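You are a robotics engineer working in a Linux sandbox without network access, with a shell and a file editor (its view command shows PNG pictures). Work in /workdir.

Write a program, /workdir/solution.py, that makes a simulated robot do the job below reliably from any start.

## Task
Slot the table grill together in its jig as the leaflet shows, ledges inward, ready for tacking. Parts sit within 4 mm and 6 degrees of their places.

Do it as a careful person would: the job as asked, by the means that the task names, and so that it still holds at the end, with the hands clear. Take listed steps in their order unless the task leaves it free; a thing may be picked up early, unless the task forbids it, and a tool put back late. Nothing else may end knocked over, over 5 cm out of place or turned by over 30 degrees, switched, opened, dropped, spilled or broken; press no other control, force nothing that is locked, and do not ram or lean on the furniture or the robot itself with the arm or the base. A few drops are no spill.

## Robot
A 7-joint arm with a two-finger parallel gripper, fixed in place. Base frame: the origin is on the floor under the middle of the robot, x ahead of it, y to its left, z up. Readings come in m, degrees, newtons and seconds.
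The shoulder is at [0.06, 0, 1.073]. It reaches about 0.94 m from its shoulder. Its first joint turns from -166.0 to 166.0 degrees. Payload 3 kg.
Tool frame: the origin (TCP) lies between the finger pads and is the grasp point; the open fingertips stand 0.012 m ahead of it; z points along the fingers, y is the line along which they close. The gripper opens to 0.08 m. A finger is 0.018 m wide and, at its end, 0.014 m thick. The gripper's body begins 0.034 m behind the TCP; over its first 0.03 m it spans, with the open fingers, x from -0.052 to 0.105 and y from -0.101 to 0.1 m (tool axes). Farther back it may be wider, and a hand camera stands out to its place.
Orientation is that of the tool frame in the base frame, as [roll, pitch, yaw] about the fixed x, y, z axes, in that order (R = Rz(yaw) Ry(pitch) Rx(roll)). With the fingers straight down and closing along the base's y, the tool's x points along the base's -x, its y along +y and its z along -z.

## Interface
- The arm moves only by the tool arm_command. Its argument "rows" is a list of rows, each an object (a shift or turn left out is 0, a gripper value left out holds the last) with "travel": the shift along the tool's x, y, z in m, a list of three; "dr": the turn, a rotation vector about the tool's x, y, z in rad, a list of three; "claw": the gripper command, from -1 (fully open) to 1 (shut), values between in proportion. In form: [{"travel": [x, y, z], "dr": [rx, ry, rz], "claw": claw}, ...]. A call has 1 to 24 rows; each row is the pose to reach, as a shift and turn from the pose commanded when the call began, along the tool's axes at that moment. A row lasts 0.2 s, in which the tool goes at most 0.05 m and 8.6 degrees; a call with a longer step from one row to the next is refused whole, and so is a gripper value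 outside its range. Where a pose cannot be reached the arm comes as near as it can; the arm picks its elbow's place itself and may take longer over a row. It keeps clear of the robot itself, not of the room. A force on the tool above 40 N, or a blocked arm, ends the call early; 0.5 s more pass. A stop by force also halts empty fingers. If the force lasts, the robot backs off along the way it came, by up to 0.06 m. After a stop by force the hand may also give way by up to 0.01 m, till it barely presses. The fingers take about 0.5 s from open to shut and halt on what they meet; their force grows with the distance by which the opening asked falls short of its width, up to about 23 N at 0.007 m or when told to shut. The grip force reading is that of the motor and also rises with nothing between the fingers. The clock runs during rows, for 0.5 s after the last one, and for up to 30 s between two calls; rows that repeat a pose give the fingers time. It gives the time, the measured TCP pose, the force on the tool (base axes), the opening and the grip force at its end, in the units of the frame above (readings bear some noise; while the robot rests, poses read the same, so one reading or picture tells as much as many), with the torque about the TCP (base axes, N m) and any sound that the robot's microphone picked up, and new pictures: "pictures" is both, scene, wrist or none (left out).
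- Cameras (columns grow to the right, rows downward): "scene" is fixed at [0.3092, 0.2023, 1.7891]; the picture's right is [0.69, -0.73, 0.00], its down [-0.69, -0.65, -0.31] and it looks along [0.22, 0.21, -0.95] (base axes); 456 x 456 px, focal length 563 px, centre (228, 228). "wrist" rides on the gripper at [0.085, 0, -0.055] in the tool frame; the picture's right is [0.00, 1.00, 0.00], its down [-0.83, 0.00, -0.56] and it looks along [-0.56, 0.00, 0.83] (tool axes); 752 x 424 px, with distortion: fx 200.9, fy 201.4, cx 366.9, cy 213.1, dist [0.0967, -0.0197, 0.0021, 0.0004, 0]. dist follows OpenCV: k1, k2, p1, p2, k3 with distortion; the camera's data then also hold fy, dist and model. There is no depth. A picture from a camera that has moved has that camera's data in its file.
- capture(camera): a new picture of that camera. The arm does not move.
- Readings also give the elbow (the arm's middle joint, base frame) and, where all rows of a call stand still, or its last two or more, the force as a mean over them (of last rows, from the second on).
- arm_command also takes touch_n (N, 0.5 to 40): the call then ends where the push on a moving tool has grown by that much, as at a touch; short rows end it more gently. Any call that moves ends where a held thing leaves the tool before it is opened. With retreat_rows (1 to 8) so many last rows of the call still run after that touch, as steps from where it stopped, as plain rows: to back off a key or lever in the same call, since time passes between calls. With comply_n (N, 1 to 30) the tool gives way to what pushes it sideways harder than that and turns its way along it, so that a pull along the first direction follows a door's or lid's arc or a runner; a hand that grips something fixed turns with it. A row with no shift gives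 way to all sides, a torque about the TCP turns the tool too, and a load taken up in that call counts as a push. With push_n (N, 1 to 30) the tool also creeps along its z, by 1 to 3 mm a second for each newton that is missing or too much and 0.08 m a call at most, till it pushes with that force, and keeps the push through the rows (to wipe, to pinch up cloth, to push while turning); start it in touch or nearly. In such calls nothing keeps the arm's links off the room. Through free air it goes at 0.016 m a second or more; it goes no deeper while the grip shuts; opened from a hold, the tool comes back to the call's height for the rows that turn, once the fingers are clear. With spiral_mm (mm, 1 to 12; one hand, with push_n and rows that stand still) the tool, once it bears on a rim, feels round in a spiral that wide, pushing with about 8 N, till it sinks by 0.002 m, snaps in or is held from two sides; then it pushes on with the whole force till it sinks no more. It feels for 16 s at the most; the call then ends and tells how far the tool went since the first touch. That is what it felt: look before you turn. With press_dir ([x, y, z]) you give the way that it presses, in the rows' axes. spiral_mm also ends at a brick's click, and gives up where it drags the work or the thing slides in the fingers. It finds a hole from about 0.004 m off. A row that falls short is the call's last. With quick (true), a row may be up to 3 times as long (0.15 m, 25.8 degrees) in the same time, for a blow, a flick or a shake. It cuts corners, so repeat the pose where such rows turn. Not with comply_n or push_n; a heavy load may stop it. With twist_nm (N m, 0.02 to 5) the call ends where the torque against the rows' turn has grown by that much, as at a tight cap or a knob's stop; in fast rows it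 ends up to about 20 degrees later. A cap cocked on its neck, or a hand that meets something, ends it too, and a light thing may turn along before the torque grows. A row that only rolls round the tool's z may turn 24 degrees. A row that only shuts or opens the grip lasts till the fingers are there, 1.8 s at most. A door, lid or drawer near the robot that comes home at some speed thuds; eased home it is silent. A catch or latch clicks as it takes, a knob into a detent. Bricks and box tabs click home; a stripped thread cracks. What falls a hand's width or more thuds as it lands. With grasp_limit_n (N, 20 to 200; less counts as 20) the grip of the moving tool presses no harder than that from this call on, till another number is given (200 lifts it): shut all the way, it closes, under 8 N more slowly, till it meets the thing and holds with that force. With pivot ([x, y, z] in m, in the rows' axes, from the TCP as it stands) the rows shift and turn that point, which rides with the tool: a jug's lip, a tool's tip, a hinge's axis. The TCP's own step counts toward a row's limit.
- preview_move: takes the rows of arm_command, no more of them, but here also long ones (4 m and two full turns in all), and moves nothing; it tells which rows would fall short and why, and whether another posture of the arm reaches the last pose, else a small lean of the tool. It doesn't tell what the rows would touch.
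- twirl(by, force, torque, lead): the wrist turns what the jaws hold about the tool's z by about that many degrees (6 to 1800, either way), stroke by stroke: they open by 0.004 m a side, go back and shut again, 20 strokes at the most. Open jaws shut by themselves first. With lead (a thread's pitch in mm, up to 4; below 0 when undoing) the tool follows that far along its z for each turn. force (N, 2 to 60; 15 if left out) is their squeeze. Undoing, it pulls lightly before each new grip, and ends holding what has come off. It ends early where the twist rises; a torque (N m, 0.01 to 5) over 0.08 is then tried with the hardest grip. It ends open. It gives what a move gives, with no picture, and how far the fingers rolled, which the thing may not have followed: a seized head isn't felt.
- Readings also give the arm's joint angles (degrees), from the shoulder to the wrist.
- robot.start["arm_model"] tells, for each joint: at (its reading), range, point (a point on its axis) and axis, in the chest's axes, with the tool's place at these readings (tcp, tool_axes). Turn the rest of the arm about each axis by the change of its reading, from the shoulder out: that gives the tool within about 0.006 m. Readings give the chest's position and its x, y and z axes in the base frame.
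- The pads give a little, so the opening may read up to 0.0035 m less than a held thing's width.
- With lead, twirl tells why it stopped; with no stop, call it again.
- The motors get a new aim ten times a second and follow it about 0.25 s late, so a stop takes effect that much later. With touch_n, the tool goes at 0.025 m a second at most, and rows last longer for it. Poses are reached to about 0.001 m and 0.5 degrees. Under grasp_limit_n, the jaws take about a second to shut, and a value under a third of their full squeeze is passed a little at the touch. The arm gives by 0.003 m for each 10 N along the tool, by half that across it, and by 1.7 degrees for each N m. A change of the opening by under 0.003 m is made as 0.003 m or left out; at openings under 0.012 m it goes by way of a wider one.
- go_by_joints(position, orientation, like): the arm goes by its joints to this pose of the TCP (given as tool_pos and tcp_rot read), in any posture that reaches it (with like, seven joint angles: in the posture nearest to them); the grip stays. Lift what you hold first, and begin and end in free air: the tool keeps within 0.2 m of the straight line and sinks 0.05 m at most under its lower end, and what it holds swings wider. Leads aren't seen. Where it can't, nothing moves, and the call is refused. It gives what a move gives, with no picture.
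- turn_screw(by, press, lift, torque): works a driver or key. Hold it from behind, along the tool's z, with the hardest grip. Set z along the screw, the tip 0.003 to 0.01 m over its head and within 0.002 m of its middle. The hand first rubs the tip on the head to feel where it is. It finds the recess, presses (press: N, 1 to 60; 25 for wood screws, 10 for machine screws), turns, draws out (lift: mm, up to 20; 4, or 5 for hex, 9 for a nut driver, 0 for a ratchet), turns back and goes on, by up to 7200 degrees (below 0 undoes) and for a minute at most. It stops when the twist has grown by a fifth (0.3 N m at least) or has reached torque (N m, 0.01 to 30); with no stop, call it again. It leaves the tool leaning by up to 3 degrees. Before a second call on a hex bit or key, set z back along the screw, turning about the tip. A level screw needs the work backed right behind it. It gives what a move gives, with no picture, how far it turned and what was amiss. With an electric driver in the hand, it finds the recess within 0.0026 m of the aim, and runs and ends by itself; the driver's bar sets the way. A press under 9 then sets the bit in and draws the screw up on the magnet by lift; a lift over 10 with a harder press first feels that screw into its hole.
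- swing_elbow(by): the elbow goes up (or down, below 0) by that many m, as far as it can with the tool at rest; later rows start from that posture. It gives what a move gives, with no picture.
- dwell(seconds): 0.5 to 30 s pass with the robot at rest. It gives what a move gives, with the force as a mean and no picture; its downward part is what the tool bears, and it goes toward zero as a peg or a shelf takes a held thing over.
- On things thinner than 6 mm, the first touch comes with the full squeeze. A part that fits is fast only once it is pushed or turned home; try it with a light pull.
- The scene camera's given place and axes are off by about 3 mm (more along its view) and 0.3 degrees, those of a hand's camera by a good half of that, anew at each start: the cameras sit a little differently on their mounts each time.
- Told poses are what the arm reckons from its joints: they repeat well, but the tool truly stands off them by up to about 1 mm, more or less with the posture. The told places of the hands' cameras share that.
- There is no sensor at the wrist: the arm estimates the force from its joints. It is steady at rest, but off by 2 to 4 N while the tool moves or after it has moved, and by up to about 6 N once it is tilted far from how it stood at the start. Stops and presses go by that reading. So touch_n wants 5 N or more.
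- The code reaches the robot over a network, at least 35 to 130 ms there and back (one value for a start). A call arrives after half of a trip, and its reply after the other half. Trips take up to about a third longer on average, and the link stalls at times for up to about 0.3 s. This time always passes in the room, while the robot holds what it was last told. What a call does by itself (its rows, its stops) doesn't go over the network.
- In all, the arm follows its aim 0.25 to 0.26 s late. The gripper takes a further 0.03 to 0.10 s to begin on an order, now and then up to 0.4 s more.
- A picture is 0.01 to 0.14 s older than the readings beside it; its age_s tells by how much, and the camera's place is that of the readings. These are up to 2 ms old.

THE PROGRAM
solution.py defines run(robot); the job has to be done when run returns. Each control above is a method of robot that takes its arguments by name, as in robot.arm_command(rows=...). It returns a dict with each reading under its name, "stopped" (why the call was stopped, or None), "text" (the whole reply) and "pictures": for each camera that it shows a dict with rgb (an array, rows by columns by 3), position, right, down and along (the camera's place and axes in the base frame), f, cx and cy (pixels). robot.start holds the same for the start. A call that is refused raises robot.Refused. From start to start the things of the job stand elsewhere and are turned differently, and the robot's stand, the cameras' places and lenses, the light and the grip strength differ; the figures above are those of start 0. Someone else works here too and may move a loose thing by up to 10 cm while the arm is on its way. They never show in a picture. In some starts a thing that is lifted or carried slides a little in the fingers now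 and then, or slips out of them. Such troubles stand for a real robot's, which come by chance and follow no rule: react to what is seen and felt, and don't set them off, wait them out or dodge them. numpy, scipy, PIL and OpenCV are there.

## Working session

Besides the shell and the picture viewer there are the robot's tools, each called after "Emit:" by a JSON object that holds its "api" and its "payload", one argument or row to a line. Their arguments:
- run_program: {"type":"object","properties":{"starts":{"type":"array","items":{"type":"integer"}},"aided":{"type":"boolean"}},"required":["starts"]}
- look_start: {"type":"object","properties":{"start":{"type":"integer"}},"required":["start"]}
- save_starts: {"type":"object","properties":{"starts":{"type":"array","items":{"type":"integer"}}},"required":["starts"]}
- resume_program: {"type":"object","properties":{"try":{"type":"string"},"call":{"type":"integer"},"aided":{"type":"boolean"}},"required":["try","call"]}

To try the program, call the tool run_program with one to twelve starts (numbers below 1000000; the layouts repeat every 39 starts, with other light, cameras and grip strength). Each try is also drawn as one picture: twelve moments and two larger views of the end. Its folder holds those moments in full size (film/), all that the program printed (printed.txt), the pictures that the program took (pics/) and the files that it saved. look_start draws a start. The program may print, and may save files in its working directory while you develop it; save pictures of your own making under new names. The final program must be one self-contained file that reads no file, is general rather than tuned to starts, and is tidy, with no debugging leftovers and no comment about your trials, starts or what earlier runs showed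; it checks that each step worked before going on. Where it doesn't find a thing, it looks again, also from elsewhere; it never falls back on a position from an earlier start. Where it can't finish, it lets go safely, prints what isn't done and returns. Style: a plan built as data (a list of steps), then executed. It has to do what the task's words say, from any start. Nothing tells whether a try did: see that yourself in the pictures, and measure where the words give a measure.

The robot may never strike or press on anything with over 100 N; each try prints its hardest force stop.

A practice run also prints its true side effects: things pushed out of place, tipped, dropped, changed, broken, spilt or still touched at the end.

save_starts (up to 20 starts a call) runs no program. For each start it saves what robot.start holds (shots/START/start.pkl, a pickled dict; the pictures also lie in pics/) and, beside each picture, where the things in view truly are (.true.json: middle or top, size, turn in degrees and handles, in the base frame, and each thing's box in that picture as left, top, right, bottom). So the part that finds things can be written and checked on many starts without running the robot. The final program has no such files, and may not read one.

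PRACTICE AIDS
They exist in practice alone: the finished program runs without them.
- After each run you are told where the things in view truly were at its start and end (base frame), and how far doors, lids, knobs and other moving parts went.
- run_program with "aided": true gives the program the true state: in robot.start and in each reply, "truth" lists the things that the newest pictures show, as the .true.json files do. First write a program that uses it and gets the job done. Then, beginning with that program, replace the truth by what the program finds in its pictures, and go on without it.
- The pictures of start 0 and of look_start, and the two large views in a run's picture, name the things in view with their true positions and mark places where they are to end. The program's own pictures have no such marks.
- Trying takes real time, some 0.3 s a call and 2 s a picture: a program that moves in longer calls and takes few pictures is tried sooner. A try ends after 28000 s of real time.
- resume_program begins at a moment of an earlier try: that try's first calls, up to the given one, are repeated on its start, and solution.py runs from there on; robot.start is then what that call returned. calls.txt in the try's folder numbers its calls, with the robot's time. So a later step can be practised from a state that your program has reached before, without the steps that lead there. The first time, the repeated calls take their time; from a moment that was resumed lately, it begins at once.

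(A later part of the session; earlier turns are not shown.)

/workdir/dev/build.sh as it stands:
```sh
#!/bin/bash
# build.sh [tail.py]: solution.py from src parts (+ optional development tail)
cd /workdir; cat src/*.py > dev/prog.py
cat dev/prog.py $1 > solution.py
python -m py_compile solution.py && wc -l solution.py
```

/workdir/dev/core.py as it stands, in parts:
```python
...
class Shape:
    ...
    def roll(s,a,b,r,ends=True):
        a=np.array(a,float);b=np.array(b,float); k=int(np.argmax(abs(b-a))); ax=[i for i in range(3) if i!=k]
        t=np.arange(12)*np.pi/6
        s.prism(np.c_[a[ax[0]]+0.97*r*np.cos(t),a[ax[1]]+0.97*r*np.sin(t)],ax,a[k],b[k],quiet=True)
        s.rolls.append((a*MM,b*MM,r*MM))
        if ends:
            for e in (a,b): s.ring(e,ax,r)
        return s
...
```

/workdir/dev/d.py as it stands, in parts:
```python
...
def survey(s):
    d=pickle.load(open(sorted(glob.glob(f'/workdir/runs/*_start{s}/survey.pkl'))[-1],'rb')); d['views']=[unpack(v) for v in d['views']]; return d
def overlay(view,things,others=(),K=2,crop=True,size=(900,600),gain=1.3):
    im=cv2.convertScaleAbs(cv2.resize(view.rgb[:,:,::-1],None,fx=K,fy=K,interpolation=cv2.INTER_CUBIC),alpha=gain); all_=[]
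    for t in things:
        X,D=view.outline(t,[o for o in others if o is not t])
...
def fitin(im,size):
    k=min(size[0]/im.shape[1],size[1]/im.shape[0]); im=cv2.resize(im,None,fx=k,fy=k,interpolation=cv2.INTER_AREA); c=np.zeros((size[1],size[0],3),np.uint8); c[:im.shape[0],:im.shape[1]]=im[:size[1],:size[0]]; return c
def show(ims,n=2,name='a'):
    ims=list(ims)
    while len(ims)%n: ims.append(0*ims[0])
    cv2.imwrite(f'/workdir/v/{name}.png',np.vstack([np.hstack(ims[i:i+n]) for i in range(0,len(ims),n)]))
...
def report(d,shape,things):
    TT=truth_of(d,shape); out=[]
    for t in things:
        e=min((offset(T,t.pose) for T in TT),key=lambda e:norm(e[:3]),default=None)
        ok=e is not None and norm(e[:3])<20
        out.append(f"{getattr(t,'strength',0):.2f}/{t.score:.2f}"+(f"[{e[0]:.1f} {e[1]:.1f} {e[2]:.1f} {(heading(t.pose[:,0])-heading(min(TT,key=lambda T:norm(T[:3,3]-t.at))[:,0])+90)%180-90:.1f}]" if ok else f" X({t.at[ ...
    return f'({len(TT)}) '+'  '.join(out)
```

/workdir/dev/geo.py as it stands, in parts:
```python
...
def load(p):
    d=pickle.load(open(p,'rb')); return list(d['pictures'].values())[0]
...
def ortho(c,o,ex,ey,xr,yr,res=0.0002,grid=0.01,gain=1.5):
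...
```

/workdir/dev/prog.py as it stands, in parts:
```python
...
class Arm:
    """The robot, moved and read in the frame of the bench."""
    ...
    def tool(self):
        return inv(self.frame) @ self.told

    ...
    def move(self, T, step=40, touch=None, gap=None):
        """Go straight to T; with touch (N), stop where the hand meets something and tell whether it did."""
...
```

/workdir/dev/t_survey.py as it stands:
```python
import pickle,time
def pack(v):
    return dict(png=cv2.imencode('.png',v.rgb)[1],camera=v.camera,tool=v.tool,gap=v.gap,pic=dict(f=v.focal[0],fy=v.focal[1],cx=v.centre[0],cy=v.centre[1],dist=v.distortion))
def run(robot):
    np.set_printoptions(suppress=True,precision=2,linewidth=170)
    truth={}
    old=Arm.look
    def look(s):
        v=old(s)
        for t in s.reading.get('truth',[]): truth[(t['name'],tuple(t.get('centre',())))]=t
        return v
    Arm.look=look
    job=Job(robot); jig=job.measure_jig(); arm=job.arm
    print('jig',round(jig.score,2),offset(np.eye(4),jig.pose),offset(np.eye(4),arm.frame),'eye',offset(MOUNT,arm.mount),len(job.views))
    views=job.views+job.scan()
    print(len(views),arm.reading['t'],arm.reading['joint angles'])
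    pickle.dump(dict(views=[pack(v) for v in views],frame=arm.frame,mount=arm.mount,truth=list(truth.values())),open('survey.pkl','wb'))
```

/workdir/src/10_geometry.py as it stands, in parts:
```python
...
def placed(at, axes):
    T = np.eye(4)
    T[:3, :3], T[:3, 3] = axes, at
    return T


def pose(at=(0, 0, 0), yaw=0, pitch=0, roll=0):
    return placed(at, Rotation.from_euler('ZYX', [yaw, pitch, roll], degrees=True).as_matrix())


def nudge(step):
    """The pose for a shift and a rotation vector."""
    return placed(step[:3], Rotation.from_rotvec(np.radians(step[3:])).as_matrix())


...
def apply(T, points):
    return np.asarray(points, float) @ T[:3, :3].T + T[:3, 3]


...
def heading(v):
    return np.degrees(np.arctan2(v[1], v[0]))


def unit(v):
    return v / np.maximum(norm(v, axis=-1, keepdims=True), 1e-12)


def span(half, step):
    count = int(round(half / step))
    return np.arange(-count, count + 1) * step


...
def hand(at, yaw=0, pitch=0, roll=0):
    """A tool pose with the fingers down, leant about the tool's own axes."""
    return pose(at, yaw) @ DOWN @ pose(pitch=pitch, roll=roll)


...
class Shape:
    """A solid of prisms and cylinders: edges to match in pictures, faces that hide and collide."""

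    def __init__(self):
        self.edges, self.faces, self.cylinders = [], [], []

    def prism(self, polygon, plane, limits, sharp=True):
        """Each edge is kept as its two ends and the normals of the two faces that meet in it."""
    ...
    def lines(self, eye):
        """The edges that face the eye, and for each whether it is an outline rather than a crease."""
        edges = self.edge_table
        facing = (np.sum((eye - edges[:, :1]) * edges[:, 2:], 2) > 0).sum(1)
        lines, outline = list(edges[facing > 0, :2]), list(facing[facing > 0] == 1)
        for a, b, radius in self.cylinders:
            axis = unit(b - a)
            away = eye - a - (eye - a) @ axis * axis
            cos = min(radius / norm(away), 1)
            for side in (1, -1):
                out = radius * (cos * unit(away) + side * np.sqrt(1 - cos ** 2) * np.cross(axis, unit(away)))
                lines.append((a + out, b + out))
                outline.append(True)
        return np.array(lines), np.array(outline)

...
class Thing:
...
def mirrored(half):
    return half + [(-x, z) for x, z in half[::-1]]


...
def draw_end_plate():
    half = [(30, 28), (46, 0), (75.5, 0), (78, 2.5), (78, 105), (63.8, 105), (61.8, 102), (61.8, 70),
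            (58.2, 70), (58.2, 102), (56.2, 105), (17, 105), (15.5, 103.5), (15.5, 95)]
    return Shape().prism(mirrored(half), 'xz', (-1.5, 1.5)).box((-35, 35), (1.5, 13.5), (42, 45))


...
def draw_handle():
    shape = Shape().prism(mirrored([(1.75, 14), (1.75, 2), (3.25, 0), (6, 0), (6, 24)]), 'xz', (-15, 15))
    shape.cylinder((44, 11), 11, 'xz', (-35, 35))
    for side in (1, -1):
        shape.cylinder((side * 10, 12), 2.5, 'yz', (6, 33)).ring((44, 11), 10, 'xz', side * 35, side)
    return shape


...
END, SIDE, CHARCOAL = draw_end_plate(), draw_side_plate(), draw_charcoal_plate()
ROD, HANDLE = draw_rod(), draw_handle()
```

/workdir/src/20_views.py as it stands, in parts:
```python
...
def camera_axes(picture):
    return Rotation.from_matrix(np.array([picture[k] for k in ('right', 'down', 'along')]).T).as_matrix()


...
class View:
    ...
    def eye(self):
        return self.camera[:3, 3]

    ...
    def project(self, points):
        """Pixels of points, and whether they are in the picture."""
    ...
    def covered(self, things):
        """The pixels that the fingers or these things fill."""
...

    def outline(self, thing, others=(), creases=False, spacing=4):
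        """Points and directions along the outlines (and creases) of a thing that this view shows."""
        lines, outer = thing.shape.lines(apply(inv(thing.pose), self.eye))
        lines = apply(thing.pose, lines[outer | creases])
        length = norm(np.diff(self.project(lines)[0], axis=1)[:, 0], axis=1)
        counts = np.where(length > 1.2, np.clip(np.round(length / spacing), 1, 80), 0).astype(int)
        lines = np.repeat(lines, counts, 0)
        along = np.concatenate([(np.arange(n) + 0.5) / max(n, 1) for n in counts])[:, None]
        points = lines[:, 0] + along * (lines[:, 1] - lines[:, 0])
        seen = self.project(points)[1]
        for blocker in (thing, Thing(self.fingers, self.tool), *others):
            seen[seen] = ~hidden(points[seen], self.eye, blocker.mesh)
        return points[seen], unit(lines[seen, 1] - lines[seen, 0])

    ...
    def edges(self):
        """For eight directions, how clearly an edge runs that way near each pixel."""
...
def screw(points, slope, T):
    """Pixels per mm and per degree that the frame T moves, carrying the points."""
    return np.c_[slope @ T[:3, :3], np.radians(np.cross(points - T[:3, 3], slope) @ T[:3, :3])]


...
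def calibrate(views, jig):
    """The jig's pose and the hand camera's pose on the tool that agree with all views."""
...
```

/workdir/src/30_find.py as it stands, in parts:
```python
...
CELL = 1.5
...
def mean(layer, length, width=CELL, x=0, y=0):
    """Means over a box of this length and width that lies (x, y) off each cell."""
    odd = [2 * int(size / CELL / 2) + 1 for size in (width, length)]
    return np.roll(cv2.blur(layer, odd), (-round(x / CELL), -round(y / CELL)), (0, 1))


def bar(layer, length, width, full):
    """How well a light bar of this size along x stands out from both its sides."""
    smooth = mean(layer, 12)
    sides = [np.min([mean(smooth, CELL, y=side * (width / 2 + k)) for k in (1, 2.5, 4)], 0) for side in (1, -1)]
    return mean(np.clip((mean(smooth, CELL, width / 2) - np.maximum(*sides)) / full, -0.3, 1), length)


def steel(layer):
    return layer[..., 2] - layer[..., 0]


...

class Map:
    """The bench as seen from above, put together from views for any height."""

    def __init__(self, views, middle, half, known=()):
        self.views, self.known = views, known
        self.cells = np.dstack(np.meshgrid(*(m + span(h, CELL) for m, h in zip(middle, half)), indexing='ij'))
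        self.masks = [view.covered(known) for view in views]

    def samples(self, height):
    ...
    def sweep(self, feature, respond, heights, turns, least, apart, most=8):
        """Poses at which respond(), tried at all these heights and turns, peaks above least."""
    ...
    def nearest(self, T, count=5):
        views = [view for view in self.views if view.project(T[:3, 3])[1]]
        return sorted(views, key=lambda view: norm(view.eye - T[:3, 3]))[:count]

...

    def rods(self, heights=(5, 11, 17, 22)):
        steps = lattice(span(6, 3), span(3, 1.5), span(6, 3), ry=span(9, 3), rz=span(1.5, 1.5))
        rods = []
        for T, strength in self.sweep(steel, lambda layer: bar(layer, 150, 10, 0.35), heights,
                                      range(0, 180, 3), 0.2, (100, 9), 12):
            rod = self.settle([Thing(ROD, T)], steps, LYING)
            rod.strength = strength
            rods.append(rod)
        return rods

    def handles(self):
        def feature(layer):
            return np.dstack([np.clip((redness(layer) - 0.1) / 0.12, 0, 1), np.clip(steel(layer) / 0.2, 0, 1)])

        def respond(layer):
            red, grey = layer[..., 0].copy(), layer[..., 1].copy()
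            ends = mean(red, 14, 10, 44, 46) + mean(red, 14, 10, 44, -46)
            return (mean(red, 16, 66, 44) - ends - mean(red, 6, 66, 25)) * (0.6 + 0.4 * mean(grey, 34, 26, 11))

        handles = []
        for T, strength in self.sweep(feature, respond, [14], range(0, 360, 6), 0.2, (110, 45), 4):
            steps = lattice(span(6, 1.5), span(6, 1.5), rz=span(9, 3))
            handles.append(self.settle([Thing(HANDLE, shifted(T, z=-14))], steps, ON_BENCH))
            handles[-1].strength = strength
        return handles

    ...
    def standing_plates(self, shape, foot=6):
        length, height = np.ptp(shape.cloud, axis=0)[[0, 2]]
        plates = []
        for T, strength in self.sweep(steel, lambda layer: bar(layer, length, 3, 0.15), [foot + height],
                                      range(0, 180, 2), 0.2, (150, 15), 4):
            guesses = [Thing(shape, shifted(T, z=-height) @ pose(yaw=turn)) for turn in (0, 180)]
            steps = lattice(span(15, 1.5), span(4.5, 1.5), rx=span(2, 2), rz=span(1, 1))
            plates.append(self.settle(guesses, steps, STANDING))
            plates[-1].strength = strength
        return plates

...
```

```bash
cd /workdir; python - <<'E'
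p='src/10_geometry.py'; s=open(p).read()
s=s.replace('''    def __init__(self):
        self.edges, self.faces, self.cylinders = [], [], []
''','''    def __init__(self, creases=False):
        self.edges, self.faces, self.cylinders, self.creases = [], [], [], creases
''')
s=s.replace('''        """The edges that face the eye, and for each whether it is an outline rather than a crease."""''','''        """The outlines as they are seen from the eye, and the creases if they show on this shape."""''')
s=s.replace('''        lines, outline = list(edges[facing > 0, :2]), list(facing[facing > 0] == 1)
''','''        lines = list(edges[(facing == 1) | (facing == 2) & self.creases, :2])
''')
s=s.replace('''                outline.append(True)
        return np.array(lines), np.array(outline)''','''        return np.array(lines)''')
s=s.replace("return Shape().prism(mirrored(half), 'xz', (-1.5, 1.5))","return Shape(creases=True).prism(mirrored(half), 'xz', (-1.5, 1.5))")
s=s.replace("shape = Shape().prism(mirrored([(1.75, 14), (1.75, 2), (3.25, 0), (6, 0), (6, 24)]), 'xz', (-15, 15))","shape = Shape(creases=True).prism(mirrored([(1.75, 14), (1.75, 2), (3.25, 0), (6, 0), (6, 24)]), 'xz', (-15, 15))")
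open(p,'w').write(s)
p='src/20_views.py'; s=open(p).read()
s=s.replace('''others=(), creases=False, spacing=4):
        """Points and directions along the outlines (and creases) of a thing that this view shows."""
        lines, outer = thing.shape.lines(apply(inv(thing.pose), self.eye))
        lines = apply(thing.pose, lines[outer | creases])
''','''others=(), spacing=4):
        """Points and directions along the edges of a thing that this view shows."""
        lines = apply(thing.pose, thing.shape.lines(apply(inv(thing.pose), self.eye)))
''')
open(p,'w').write(s)
p='src/30_find.py'; s=open(p).read()
a=s.index('def bar('); b=s.index('def steel')
s=s[:a]+'''def bar(layer, length, width, full):
    """How well a light bar of this size along x stands out from both its sides, all along it."""
    smooth = mean(layer, 12)
    sides = [np.min([mean(smooth, CELL, y=side * (width / 2 + k)) for k in (1, 2.5, 4)], 0) for side in (1, -1)]
    ridge = np.clip((mean(smooth, CELL, width / 2) - 1.3 * np.maximum(np.maximum(*sides), 0)) / full, -0.3, 1)
    thirds = [mean(ridge, length / 3, x=k * length / 3) for k in (-1, 0, 1)]
    return (np.mean(thirds, 0) + np.min(thirds, 0)) / 2


'''+s[b:]
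s=s.replace('''class Map:''','''def trace_rod(views, T, others):
    """Fit a rod by its light body, for its glints would mislead a fit by single edges."""
    along, across = span(99, 1.5), span(13, 0.5)
    body = abs(along) < 70
    masks = [view.covered(others) for view in views]
    for reach in (5, 4, 3, 2):
        normal, pull = np.diag([1, 0.05, 0.05, 100, 0.05, 0.05]), np.zeros(6)
        profile, cover = np.zeros(len(along)), np.full(len(along), 1e-3)
        for view, mask in zip(views, masks):
            axis = apply(T, np.outer(along, (1, 0, 0)))
            side = unit(np.cross(T[:3, 0], T[:3, 3] - view.eye))
            pixels, inside = view.project(axis[:, None] + across[:, None] * side)
            pixels = pixels.astype(np.float32)
            inside = (inside & (cv2.remap(mask, pixels, None, cv2.INTER_NEAREST) == 0))[:, 10:-10].all(1)
            tint = cv2.remap(view.tint, pixels, None, cv2.INTER_LINEAR)
            strip = np.sqrt(np.clip(steel(tint), 0.03, 0.8))
            rise = np.roll(strip, -3, 1) - np.roll(strip, 3, 1)
            left, right = np.roll(rise, 10, 1), -np.roll(rise, -10, 1)
            sharpness = inside * (150 / norm(axis - view.eye, axis=1)) ** 2
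            ridge = np.minimum(strip[:, 26] - strip[:, 10:17].min(1), strip[:, 26] - strip[:, 36:43].min(1))
            profile, cover = profile + sharpness * np.clip(ridge / 0.2, 0, 1), cover + sharpness
            for piece in np.array_split(np.flatnonzero(body), 7):
                if inside[piece].all():
                    match = np.sqrt(np.maximum(left[piece].mean(0), 0) * np.maximum(right[piece].mean(0), 0))
                    match = (match * (abs(across) <= reach)) ** 4
                    weight = min(match.max() ** 0.25 / 0.2, 1) * sharpness[piece].mean()
                    row = screw(axis[piece].mean(0)[None], side[None], T)[0]
                    normal += weight * np.outer(row, row)
                    pull += weight * row * (match @ across) / (match.sum() + 1e-12)
        step = np.linalg.solve(normal, pull)
        seen = profile / cover
        shifts = span(20, 0.25)
        evidence = (seen - np.median(seen[body]) / 2) * (cover > 0.05)
        fits = np.clip((75 - abs(along - shifts[:, None])) / 3 + 0.5, 0, 1) @ evidence
        step[0] = shifts[np.argmax(fits - 0.01 * abs(shifts))]
        T = T @ nudge(step)
    return Thing(ROD, level_rod(T), seen[body].mean())


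def level_rod(T):
    """The same rod with its y axis level."""
    return pose(T[:3, 3], heading(T[:3, 0]), -np.degrees(np.arcsin(T[2, 0])))


class Map:''')
a=s.index('    def rods('); b=s.index('    def handles')
s=s[:a]+'''    def rods(self, heights=(5, 11, 17, 22)):
        rods = []
        for T, strength in self.sweep(steel, lambda layer: bar(layer, 150, 10, 0.3), heights,
                                      range(0, 180, 3), 0.15, (100, 9), 12):
            rod = trace_rod(self.nearest(T, 7), T, [*self.known, *[r for r in rods if r.score > 0.5]])
            rod.strength = strength
            rods.append(rod)
        return rods

'''+s[b:]
s=s.replace("bar(layer, length, 3, 0.15), [foot + height],\n                                      range(0, 180, 2), 0.2, (150, 15), 4)","bar(layer, length, 3, 0.15), [foot + height],\n                                      range(0, 180, 2), 0.05, (150, 15), 7)")
open(p,'w').write(s)
p='dev/d.py'; s=open(p).read()
s=s.replace("d['views']]; return d","""d['views']]
    j,m=calibrate(d['views'][:7],np.eye(4)); d['frame']=d['frame']@j.pose; d['mount']=m
    for v in d['views']: v.tool=inv(j.pose)@v.tool; v.camera=v.tool@m
    return d""")
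open(p,'w').write(s)
E
dev/build.sh dev/t_survey.py
cat > /tmp/a.py <<'E'
import sys; sys.path.insert(0,'dev')
from d import *
for s in (0,7,24,35):
    d=survey(s); V=d['views']; t0=time.time()
    m=Map(V,(-10,-80),(260,440)); print('==',s)
    e=sorted(m.standing_plates(END),key=lambda t:-t.score); print('end',report(d,END,e[:4]))
    sd=sorted(m.standing_plates(SIDE),key=lambda t:-t.score); print('side',report(d,SIDE,sd[:4]),time.time()-t0)
    m=Map(V,(-10,-80),(260,440),[p for p in e[:2]+sd[:2]])
    print('rod',report(d,ROD,m.rods()),time.time()-t0)
E
python /tmp/a.py
```

```text
865 solution.py
== 0
end (2) 0.81/0.50[0.1 0.3 0.9 -0.0]  0.55/0.25[10.0 -0.9 0.9 -0.0]  0.71/0.18 X(-33,238,6,0)  0.52/0.16 X(-151,-159,6,1)
side (2) 0.44/0.48[-0.5 0.2 0.7 -0.0]  0.78/0.38[0.4 0.3 0.5 0.1]  0.46/0.22 X(-147,-331,6,0)  0.46/0.16 X(-142,-225,6,3) 18.37866234779358
rod (5) 1.00/0.93[0.3 -0.2 1.9 0.3]  1.00/1.00[-0.0 -0.4 1.4 -0.0]  1.00/1.00[1.4 -0.0 1.5 -0.1]  1.00/1.00[-0.7 -0.5 1.1 0.4]  0.95/0.98[-2.1 -0.3 1.4 -0.2]  0.84/0.04 X(181,-78,6,132)  0.65/0.04 X(-154,-184,5,0)  0.54/0.03 X(-62,-203,5,-0)  0.33/0.18 X(-59,-1,12,90)  0.25/0.06 X(-141,-138,4,2)  0.23/0.39 X(-182,93,24,117)  0.19/0.16 X(3,355,15,1) 25.237549781799316
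== 7
end (2) 0.65/0.34[1.4 -0.0 0.9 0.2]  0.61/0.29[6.5 -0.4 0.9 0.1]  0.87/0.15 X(-42,278,7,1)  0.51/0.15 X(-17,-476,5,-180)
side (2) 0.74/0.52[0.2 -0.0 0.9 0.0]  1.00/0.40[-0.4 0.2 0.6 0.1]  0.42/0.15 X(-154,-300,6,69)  0.47/0.15 X(12,-346,6,169) 16.656466245651245
rod (5) 1.00/1.00[-0.9 -0.4 0.7 0.0]  1.00/1.00[-0.6 -0.6 1.4 0.2]  1.00/1.00[2.4 0.8 1.4 -0.5]  0.97/1.00[0.4 0.4 1.4 0.1]  0.32/0.67[-0.6 -0.3 4.2 1.0]  0.26/0.46 X(23,-431,27,6)  0.25/0.15 X(-59,1,12,90)  0.21/0.43 X(38,-382,25,3)  0.19/0.09 X(-97,356,16,-2)  0.18/0.01 X(98,-365,24,173)  0.17/0.00 X(-70,-349,5,177)  0.16/0.58 X(59,-176,3,1) 22.56887674331665
== 24
end (2) 0.60/0.33[1.2 1.0 1.0 0.1]  0.54/0.29[7.0 -0.4 1.0 0.1]  0.70/0.18 X(-42,278,7,-179)  0.54/0.17 X(-153,-314,6,-180)
side (2) 0.62/0.50[-0.5 0.7 0.9 0.1]  0.97/0.37[-0.8 0.2 0.8 0.1]  0.90/0.23 X(-217,-176,6,-90)  0.45/0.15 X(-142,-315,6,3) 14.909581184387207
rod (5) 1.00/0.77 X(-219,-188,26,90)  1.00/1.00[0.4 0.7 1.6 -0.2]  1.00/1.00[0.3 1.0 1.6 -0.2]  1.00/1.00[1.3 0.8 1.2 -0.0]  0.66/0.71[1.9 -0.6 0.4 -0.7]  0.30/0.34 X(-63,-1,9,85)  0.28/0.02 X(-245,-407,22,-0)  0.21/0.31 X(24,-430,23,-2)  0.19/0.09 X(-190,-264,3,176)  0.19/0.09 X(-216,-41,16,87)  0.17/0.36 X(-155,30,24,99)  0.17/0.24 X(16,-264,2,1) 20.655141592025757
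== 35
end (2) 0.64/0.40[-0.0 0.1 0.2 0.0]  0.62/0.24[6.5 0.2 0.2 -0.0]  0.58/0.15 X(-40,277,6,-180)  0.97/0.14 X(-226,-222,6,92)
side (2) 0.51/0.34[-0.2 1.3 0.3 0.0]  0.94/0.27[0.6 0.3 0.1 0.0]  0.89/0.24 X(-226,-223,6,92)  0.45/0.13 X(-170,-117,6,173) 15.69583535194397
rod (5) 1.00/1.00[-0.5 -0.6 0.5 0.4]  1.00/1.00[0.2 -0.3 0.9 -0.3]  1.00/1.00[-4.3 -0.2 1.3 0.2]  1.00/1.00[1.3 0.9 0.9 -0.3]  0.99/1.00[-0.2 1.0 1.1 -0.1]  0.95/0.03 X(90,124,23,172)  0.45/0.10 X(-80,-118,21,178)  0.22/0.24 X(-66,360,12,0)  0.21/0.33 X(-65,-0,5,89)  0.20/0.04 X(184,-350,22,-0)  0.18/0.04 X(154,-367,6,172)  0.17/0.18 X(-125,169,14,163) 21.72204279899597
```

```bash
cd /workdir; cat > dev/t_hand.py <<'E'
import pickle
def run(robot):
    out=[]
    c=robot.start['pictures']['scene']; A=camera_axes(c); p=np.array(c['position'])+0.55*A[:,2]
    z=-A[:,1]; up=-A[:,2]
    for name,R in (('x',np.c_[up,np.cross(z,up),z]),('y',np.c_[np.cross(up,z),up,z]),('-x',np.c_[-up,np.cross(z,-up),z]),('z',np.c_[z,np.cross(up,z),up])):
        try:
            r=robot.go_by_joints(position=(p+(0.07*z if name!='z' else 0.06*up)).tolist(),orientation=Rotation.from_matrix(R).as_euler('xyz',degrees=True).tolist())
            r=robot.arm_command(rows=[{'claw':0.5}]*3,pictures='scene'); out.append((name,r['tool_pos'],r['tcp_rot'],r['pictures']['scene']))
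        except robot.Refused as e: print(name,e)
    pickle.dump(out,open('hand.pkl','wb'))
E
dev/build.sh dev/t_hand.py
```

```text
859 solution.py
```

Emit:
{"api": "run_program", "payload": {
  "starts": [0]
}}

```text
start 0: the program ran to its end; ended at 1 s after 4 calls; force stops 0; side effects: none; picture: runs/010_start0/film.png
truly, at the start (base frame, m): end plate middle [0.358, 0.568, 0.798], turned 45.0 degrees; side plate middle [0.296, 0.631, 0.778], turned 45.0 degrees; grill handle middle [0.287, 0.408, 0.752], turned 55.0 degrees; end plate middle [0.388, 0.538, 0.798], turned 45.0 degrees; side plate middle [0.326, 0.6, 0.778], turned 45.0 degrees; grill handle middle [0.364, 0.333, 0.752], turned -104.0 degrees; charcoal plate middle [0.758, 0.31, 0.754], turned 8.0 degrees; grill rod middle [0.541, 0.237, 0.76], turned 45.0 degrees; grill rod middle [0.569, 0.209, 0.76], turned 45.0 degrees; grill rod middle [0.528, 0.421, 0.753], turned 153.0 degrees; grill rod middle [0.609, 0.509, 0.751], turned 177.0 degrees; grill rod middle [0.661, 0.105, 0.745], turned -135.0 degrees; short mitred tube middle [0.698, 0.059, 0.75], turned 45.0 degrees
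truly, at the end (base frame, m): end plate middle [0.358, 0.568, 0.798], turned 45.0 degrees; side plate middle [0.296, 0.631, 0.778], turned 45.0 degrees; grill handle middle [0.287, 0.408, 0.752], turned 55.0 degrees; end plate middle [0.388, 0.538, 0.798], turned 45.0 degrees; side plate middle [0.326, 0.6, 0.778], turned 45.0 degrees; grill handle middle [0.364, 0.333, 0.752], turned -104.0 degrees; charcoal plate middle [0.758, 0.31, 0.754], turned 8.0 degrees; grill rod middle [0.541, 0.237, 0.76], turned 45.0 degrees; grill rod middle [0.569, 0.209, 0.76], turned 45.0 degrees; grill rod middle [0.528, 0.421, 0.753], turned 153.0 degrees; grill rod middle [0.609, 0.509, 0.751], turned 177.0 degrees; grill rod middle [0.661, 0.105, 0.745], turned -135.0 degrees; short mitred tube middle [0.698, 0.059, 0.75], turned 45.0 degrees
x it found no way there; nothing moved
y it found no way there; nothing moved
-x it found no way there; nothing moved
z it found no way there; nothing moved
```

```bash
cd /workdir; cat > /tmp/a.py <<'E'
import sys; sys.path.insert(0,'dev')
from d import *
from geo import ortho
ims=[]
for name,p,r,c in pickle.load(open(sorted(glob.glob('runs/*/hand.pkl'))[-1],'rb')):
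    R=pose((0,0,0),*r[::-1])[:3,:3]; p=np.array(p)
    if name in('x','-x'): im=ortho(c,p,R[:,1],R[:,2],(-0.13,0.13),(-0.2,0.03),0.0003,0.02,1)
    elif name=='y': im=ortho(c,p,R[:,0],R[:,2],(-0.13,0.13),(-0.2,0.03),0.0003,0.02,1)
    else: im=ortho(c,p-0.045*R[:,2],R[:,1],R[:,0],(-0.13,0.13),(-0.1,0.13),0.0003,0.02,1)
    cv2.putText(im,name,(400,40),0,1,(0,0,255),2); ims.append(fitin(im,(780,690)))
show(ims,2)
E
python /tmp/a.py
```

```text
Traceback (most recent call last):
  File "/tmp/a.py", line 11, in <module>
    show(ims,2)
    ~~~~^^^^^^^
  File "/workdir/dev/d.py", line 27, in show
    cv2.imwrite(f'/workdir/v/{name}.png',np.vstack([np.hstack(ims[i:i+n]) for i in range(0,len(ims),n)]))
                                         ~~~~~~~~~^^^^^^^^^^^^^^^^^^^^^^^^^^^^^^^^^^^^^^^^^^^^^^^^^^^^^^
ValueError: need at least one array to concatenate
```

View /workdir/v/a.png

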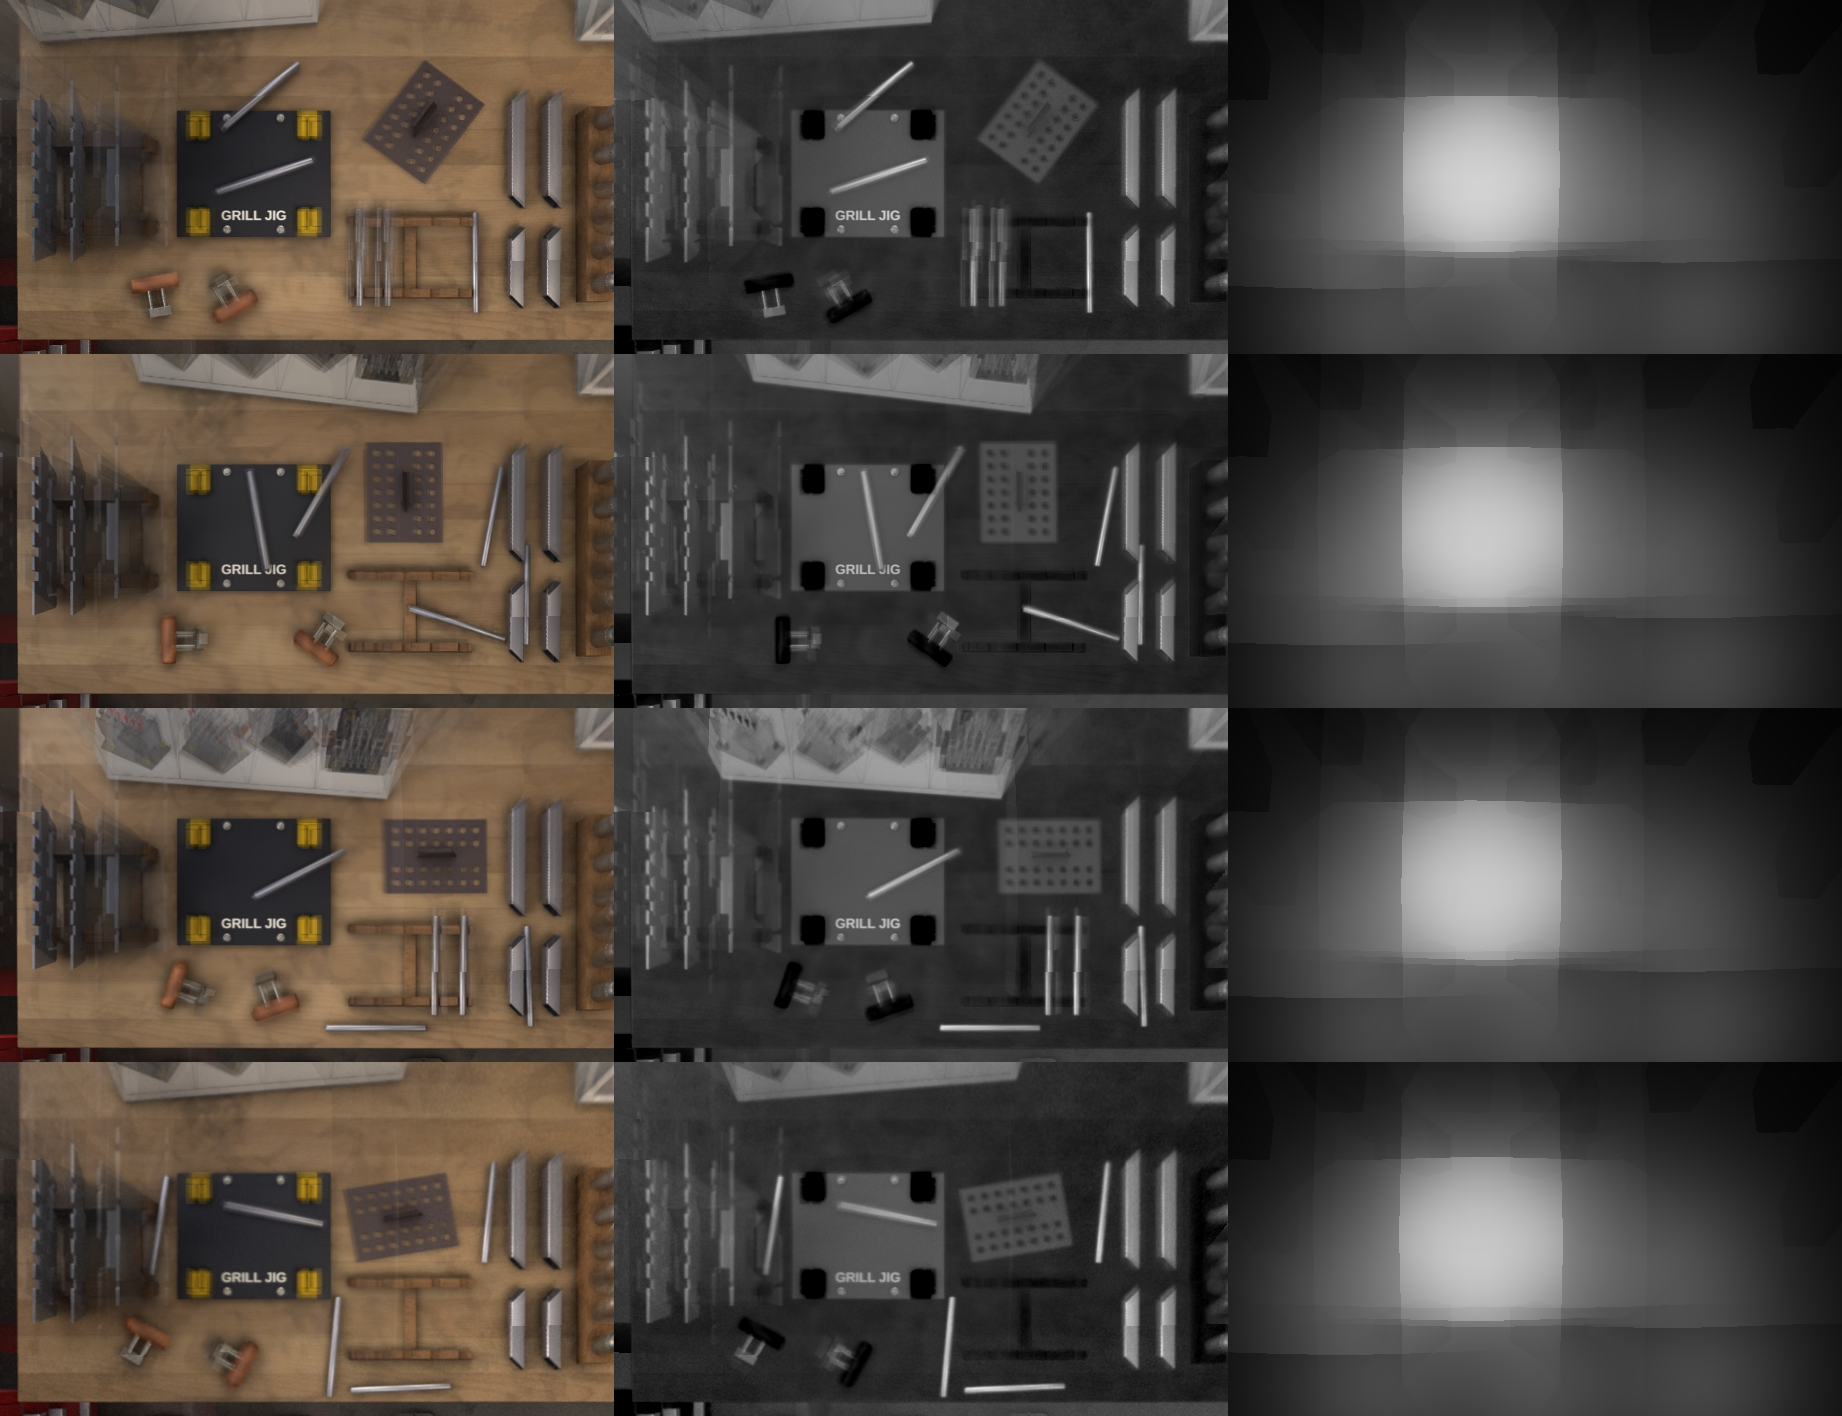

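```bash
cd /workdir; rm v/a.png; cat > dev/t_hand.py <<'E'
import pickle
def run(robot):
    out=[]; arm=Arm(robot)
    c=robot.start['pictures']['scene']; A=camera_axes(c); p=np.array(c['position'])*1000+600*A[:,2]
    z=A[:,0]; up=-A[:,2]
    for name,R in (('x',np.c_[up,np.cross(z,up),z]),('y',np.c_[np.cross(up,z),up,z]),('y',np.c_[np.cross(-up,z),-up,z]),('-x',np.c_[-up,np.cross(z,-up),z])):
        try: arm.move(placed(p+70*z,R),gap=20)
        except Trouble as e: print(name,e)
        r=robot.arm_command(rows=[{}],pictures='scene'); out.append((name,r['tool_pos'],r['tcp_rot'],r['pictures']['scene']))
    pickle.dump(out,open('hand.pkl','wb'))
E
dev/build.sh dev/t_hand.py
```

```text
858 solution.py
```

Emit:
{"api": "run_program", "payload": {
  "starts": [0]
}}

```text
start 0: the program ran to its end; ended at 25 s after 10 calls; force stops 0; side effects: none; picture: runs/011_start0/film.png
truly, at the start (base frame, m): end plate middle [0.358, 0.568, 0.798], turned 45.0 degrees; side plate middle [0.296, 0.631, 0.778], turned 45.0 degrees; grill handle middle [0.287, 0.408, 0.752], turned 55.0 degrees; end plate middle [0.388, 0.538, 0.798], turned 45.0 degrees; side plate middle [0.326, 0.6, 0.778], turned 45.0 degrees; grill handle middle [0.364, 0.333, 0.752], turned -104.0 degrees; charcoal plate middle [0.758, 0.31, 0.754], turned 8.0 degrees; grill rod middle [0.541, 0.237, 0.76], turned 45.0 degrees; grill rod middle [0.569, 0.209, 0.76], turned 45.0 degrees; grill rod middle [0.528, 0.421, 0.753], turned 153.0 degrees; grill rod middle [0.609, 0.509, 0.751], turned 177.0 degrees; grill rod middle [0.661, 0.105, 0.745], turned -135.0 degrees; short mitred tube middle [0.698, 0.059, 0.75], turned 45.0 degrees
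truly, at the end (base frame, m): grill handle middle [0.287, 0.408, 0.752], turned 55.0 degrees; grill handle middle [0.364, 0.333, 0.752], turned -104.0 degrees; charcoal plate middle [0.758, 0.31, 0.754], turned 8.0 degrees; grill rod middle [0.541, 0.237, 0.76], turned 45.0 degrees; grill rod middle [0.569, 0.209, 0.76], turned 45.0 degrees; grill rod middle [0.661, 0.105, 0.745], turned -135.0 degrees
```

```bash
cd /workdir; python /tmp/a.py
```

```text
(no output)
```

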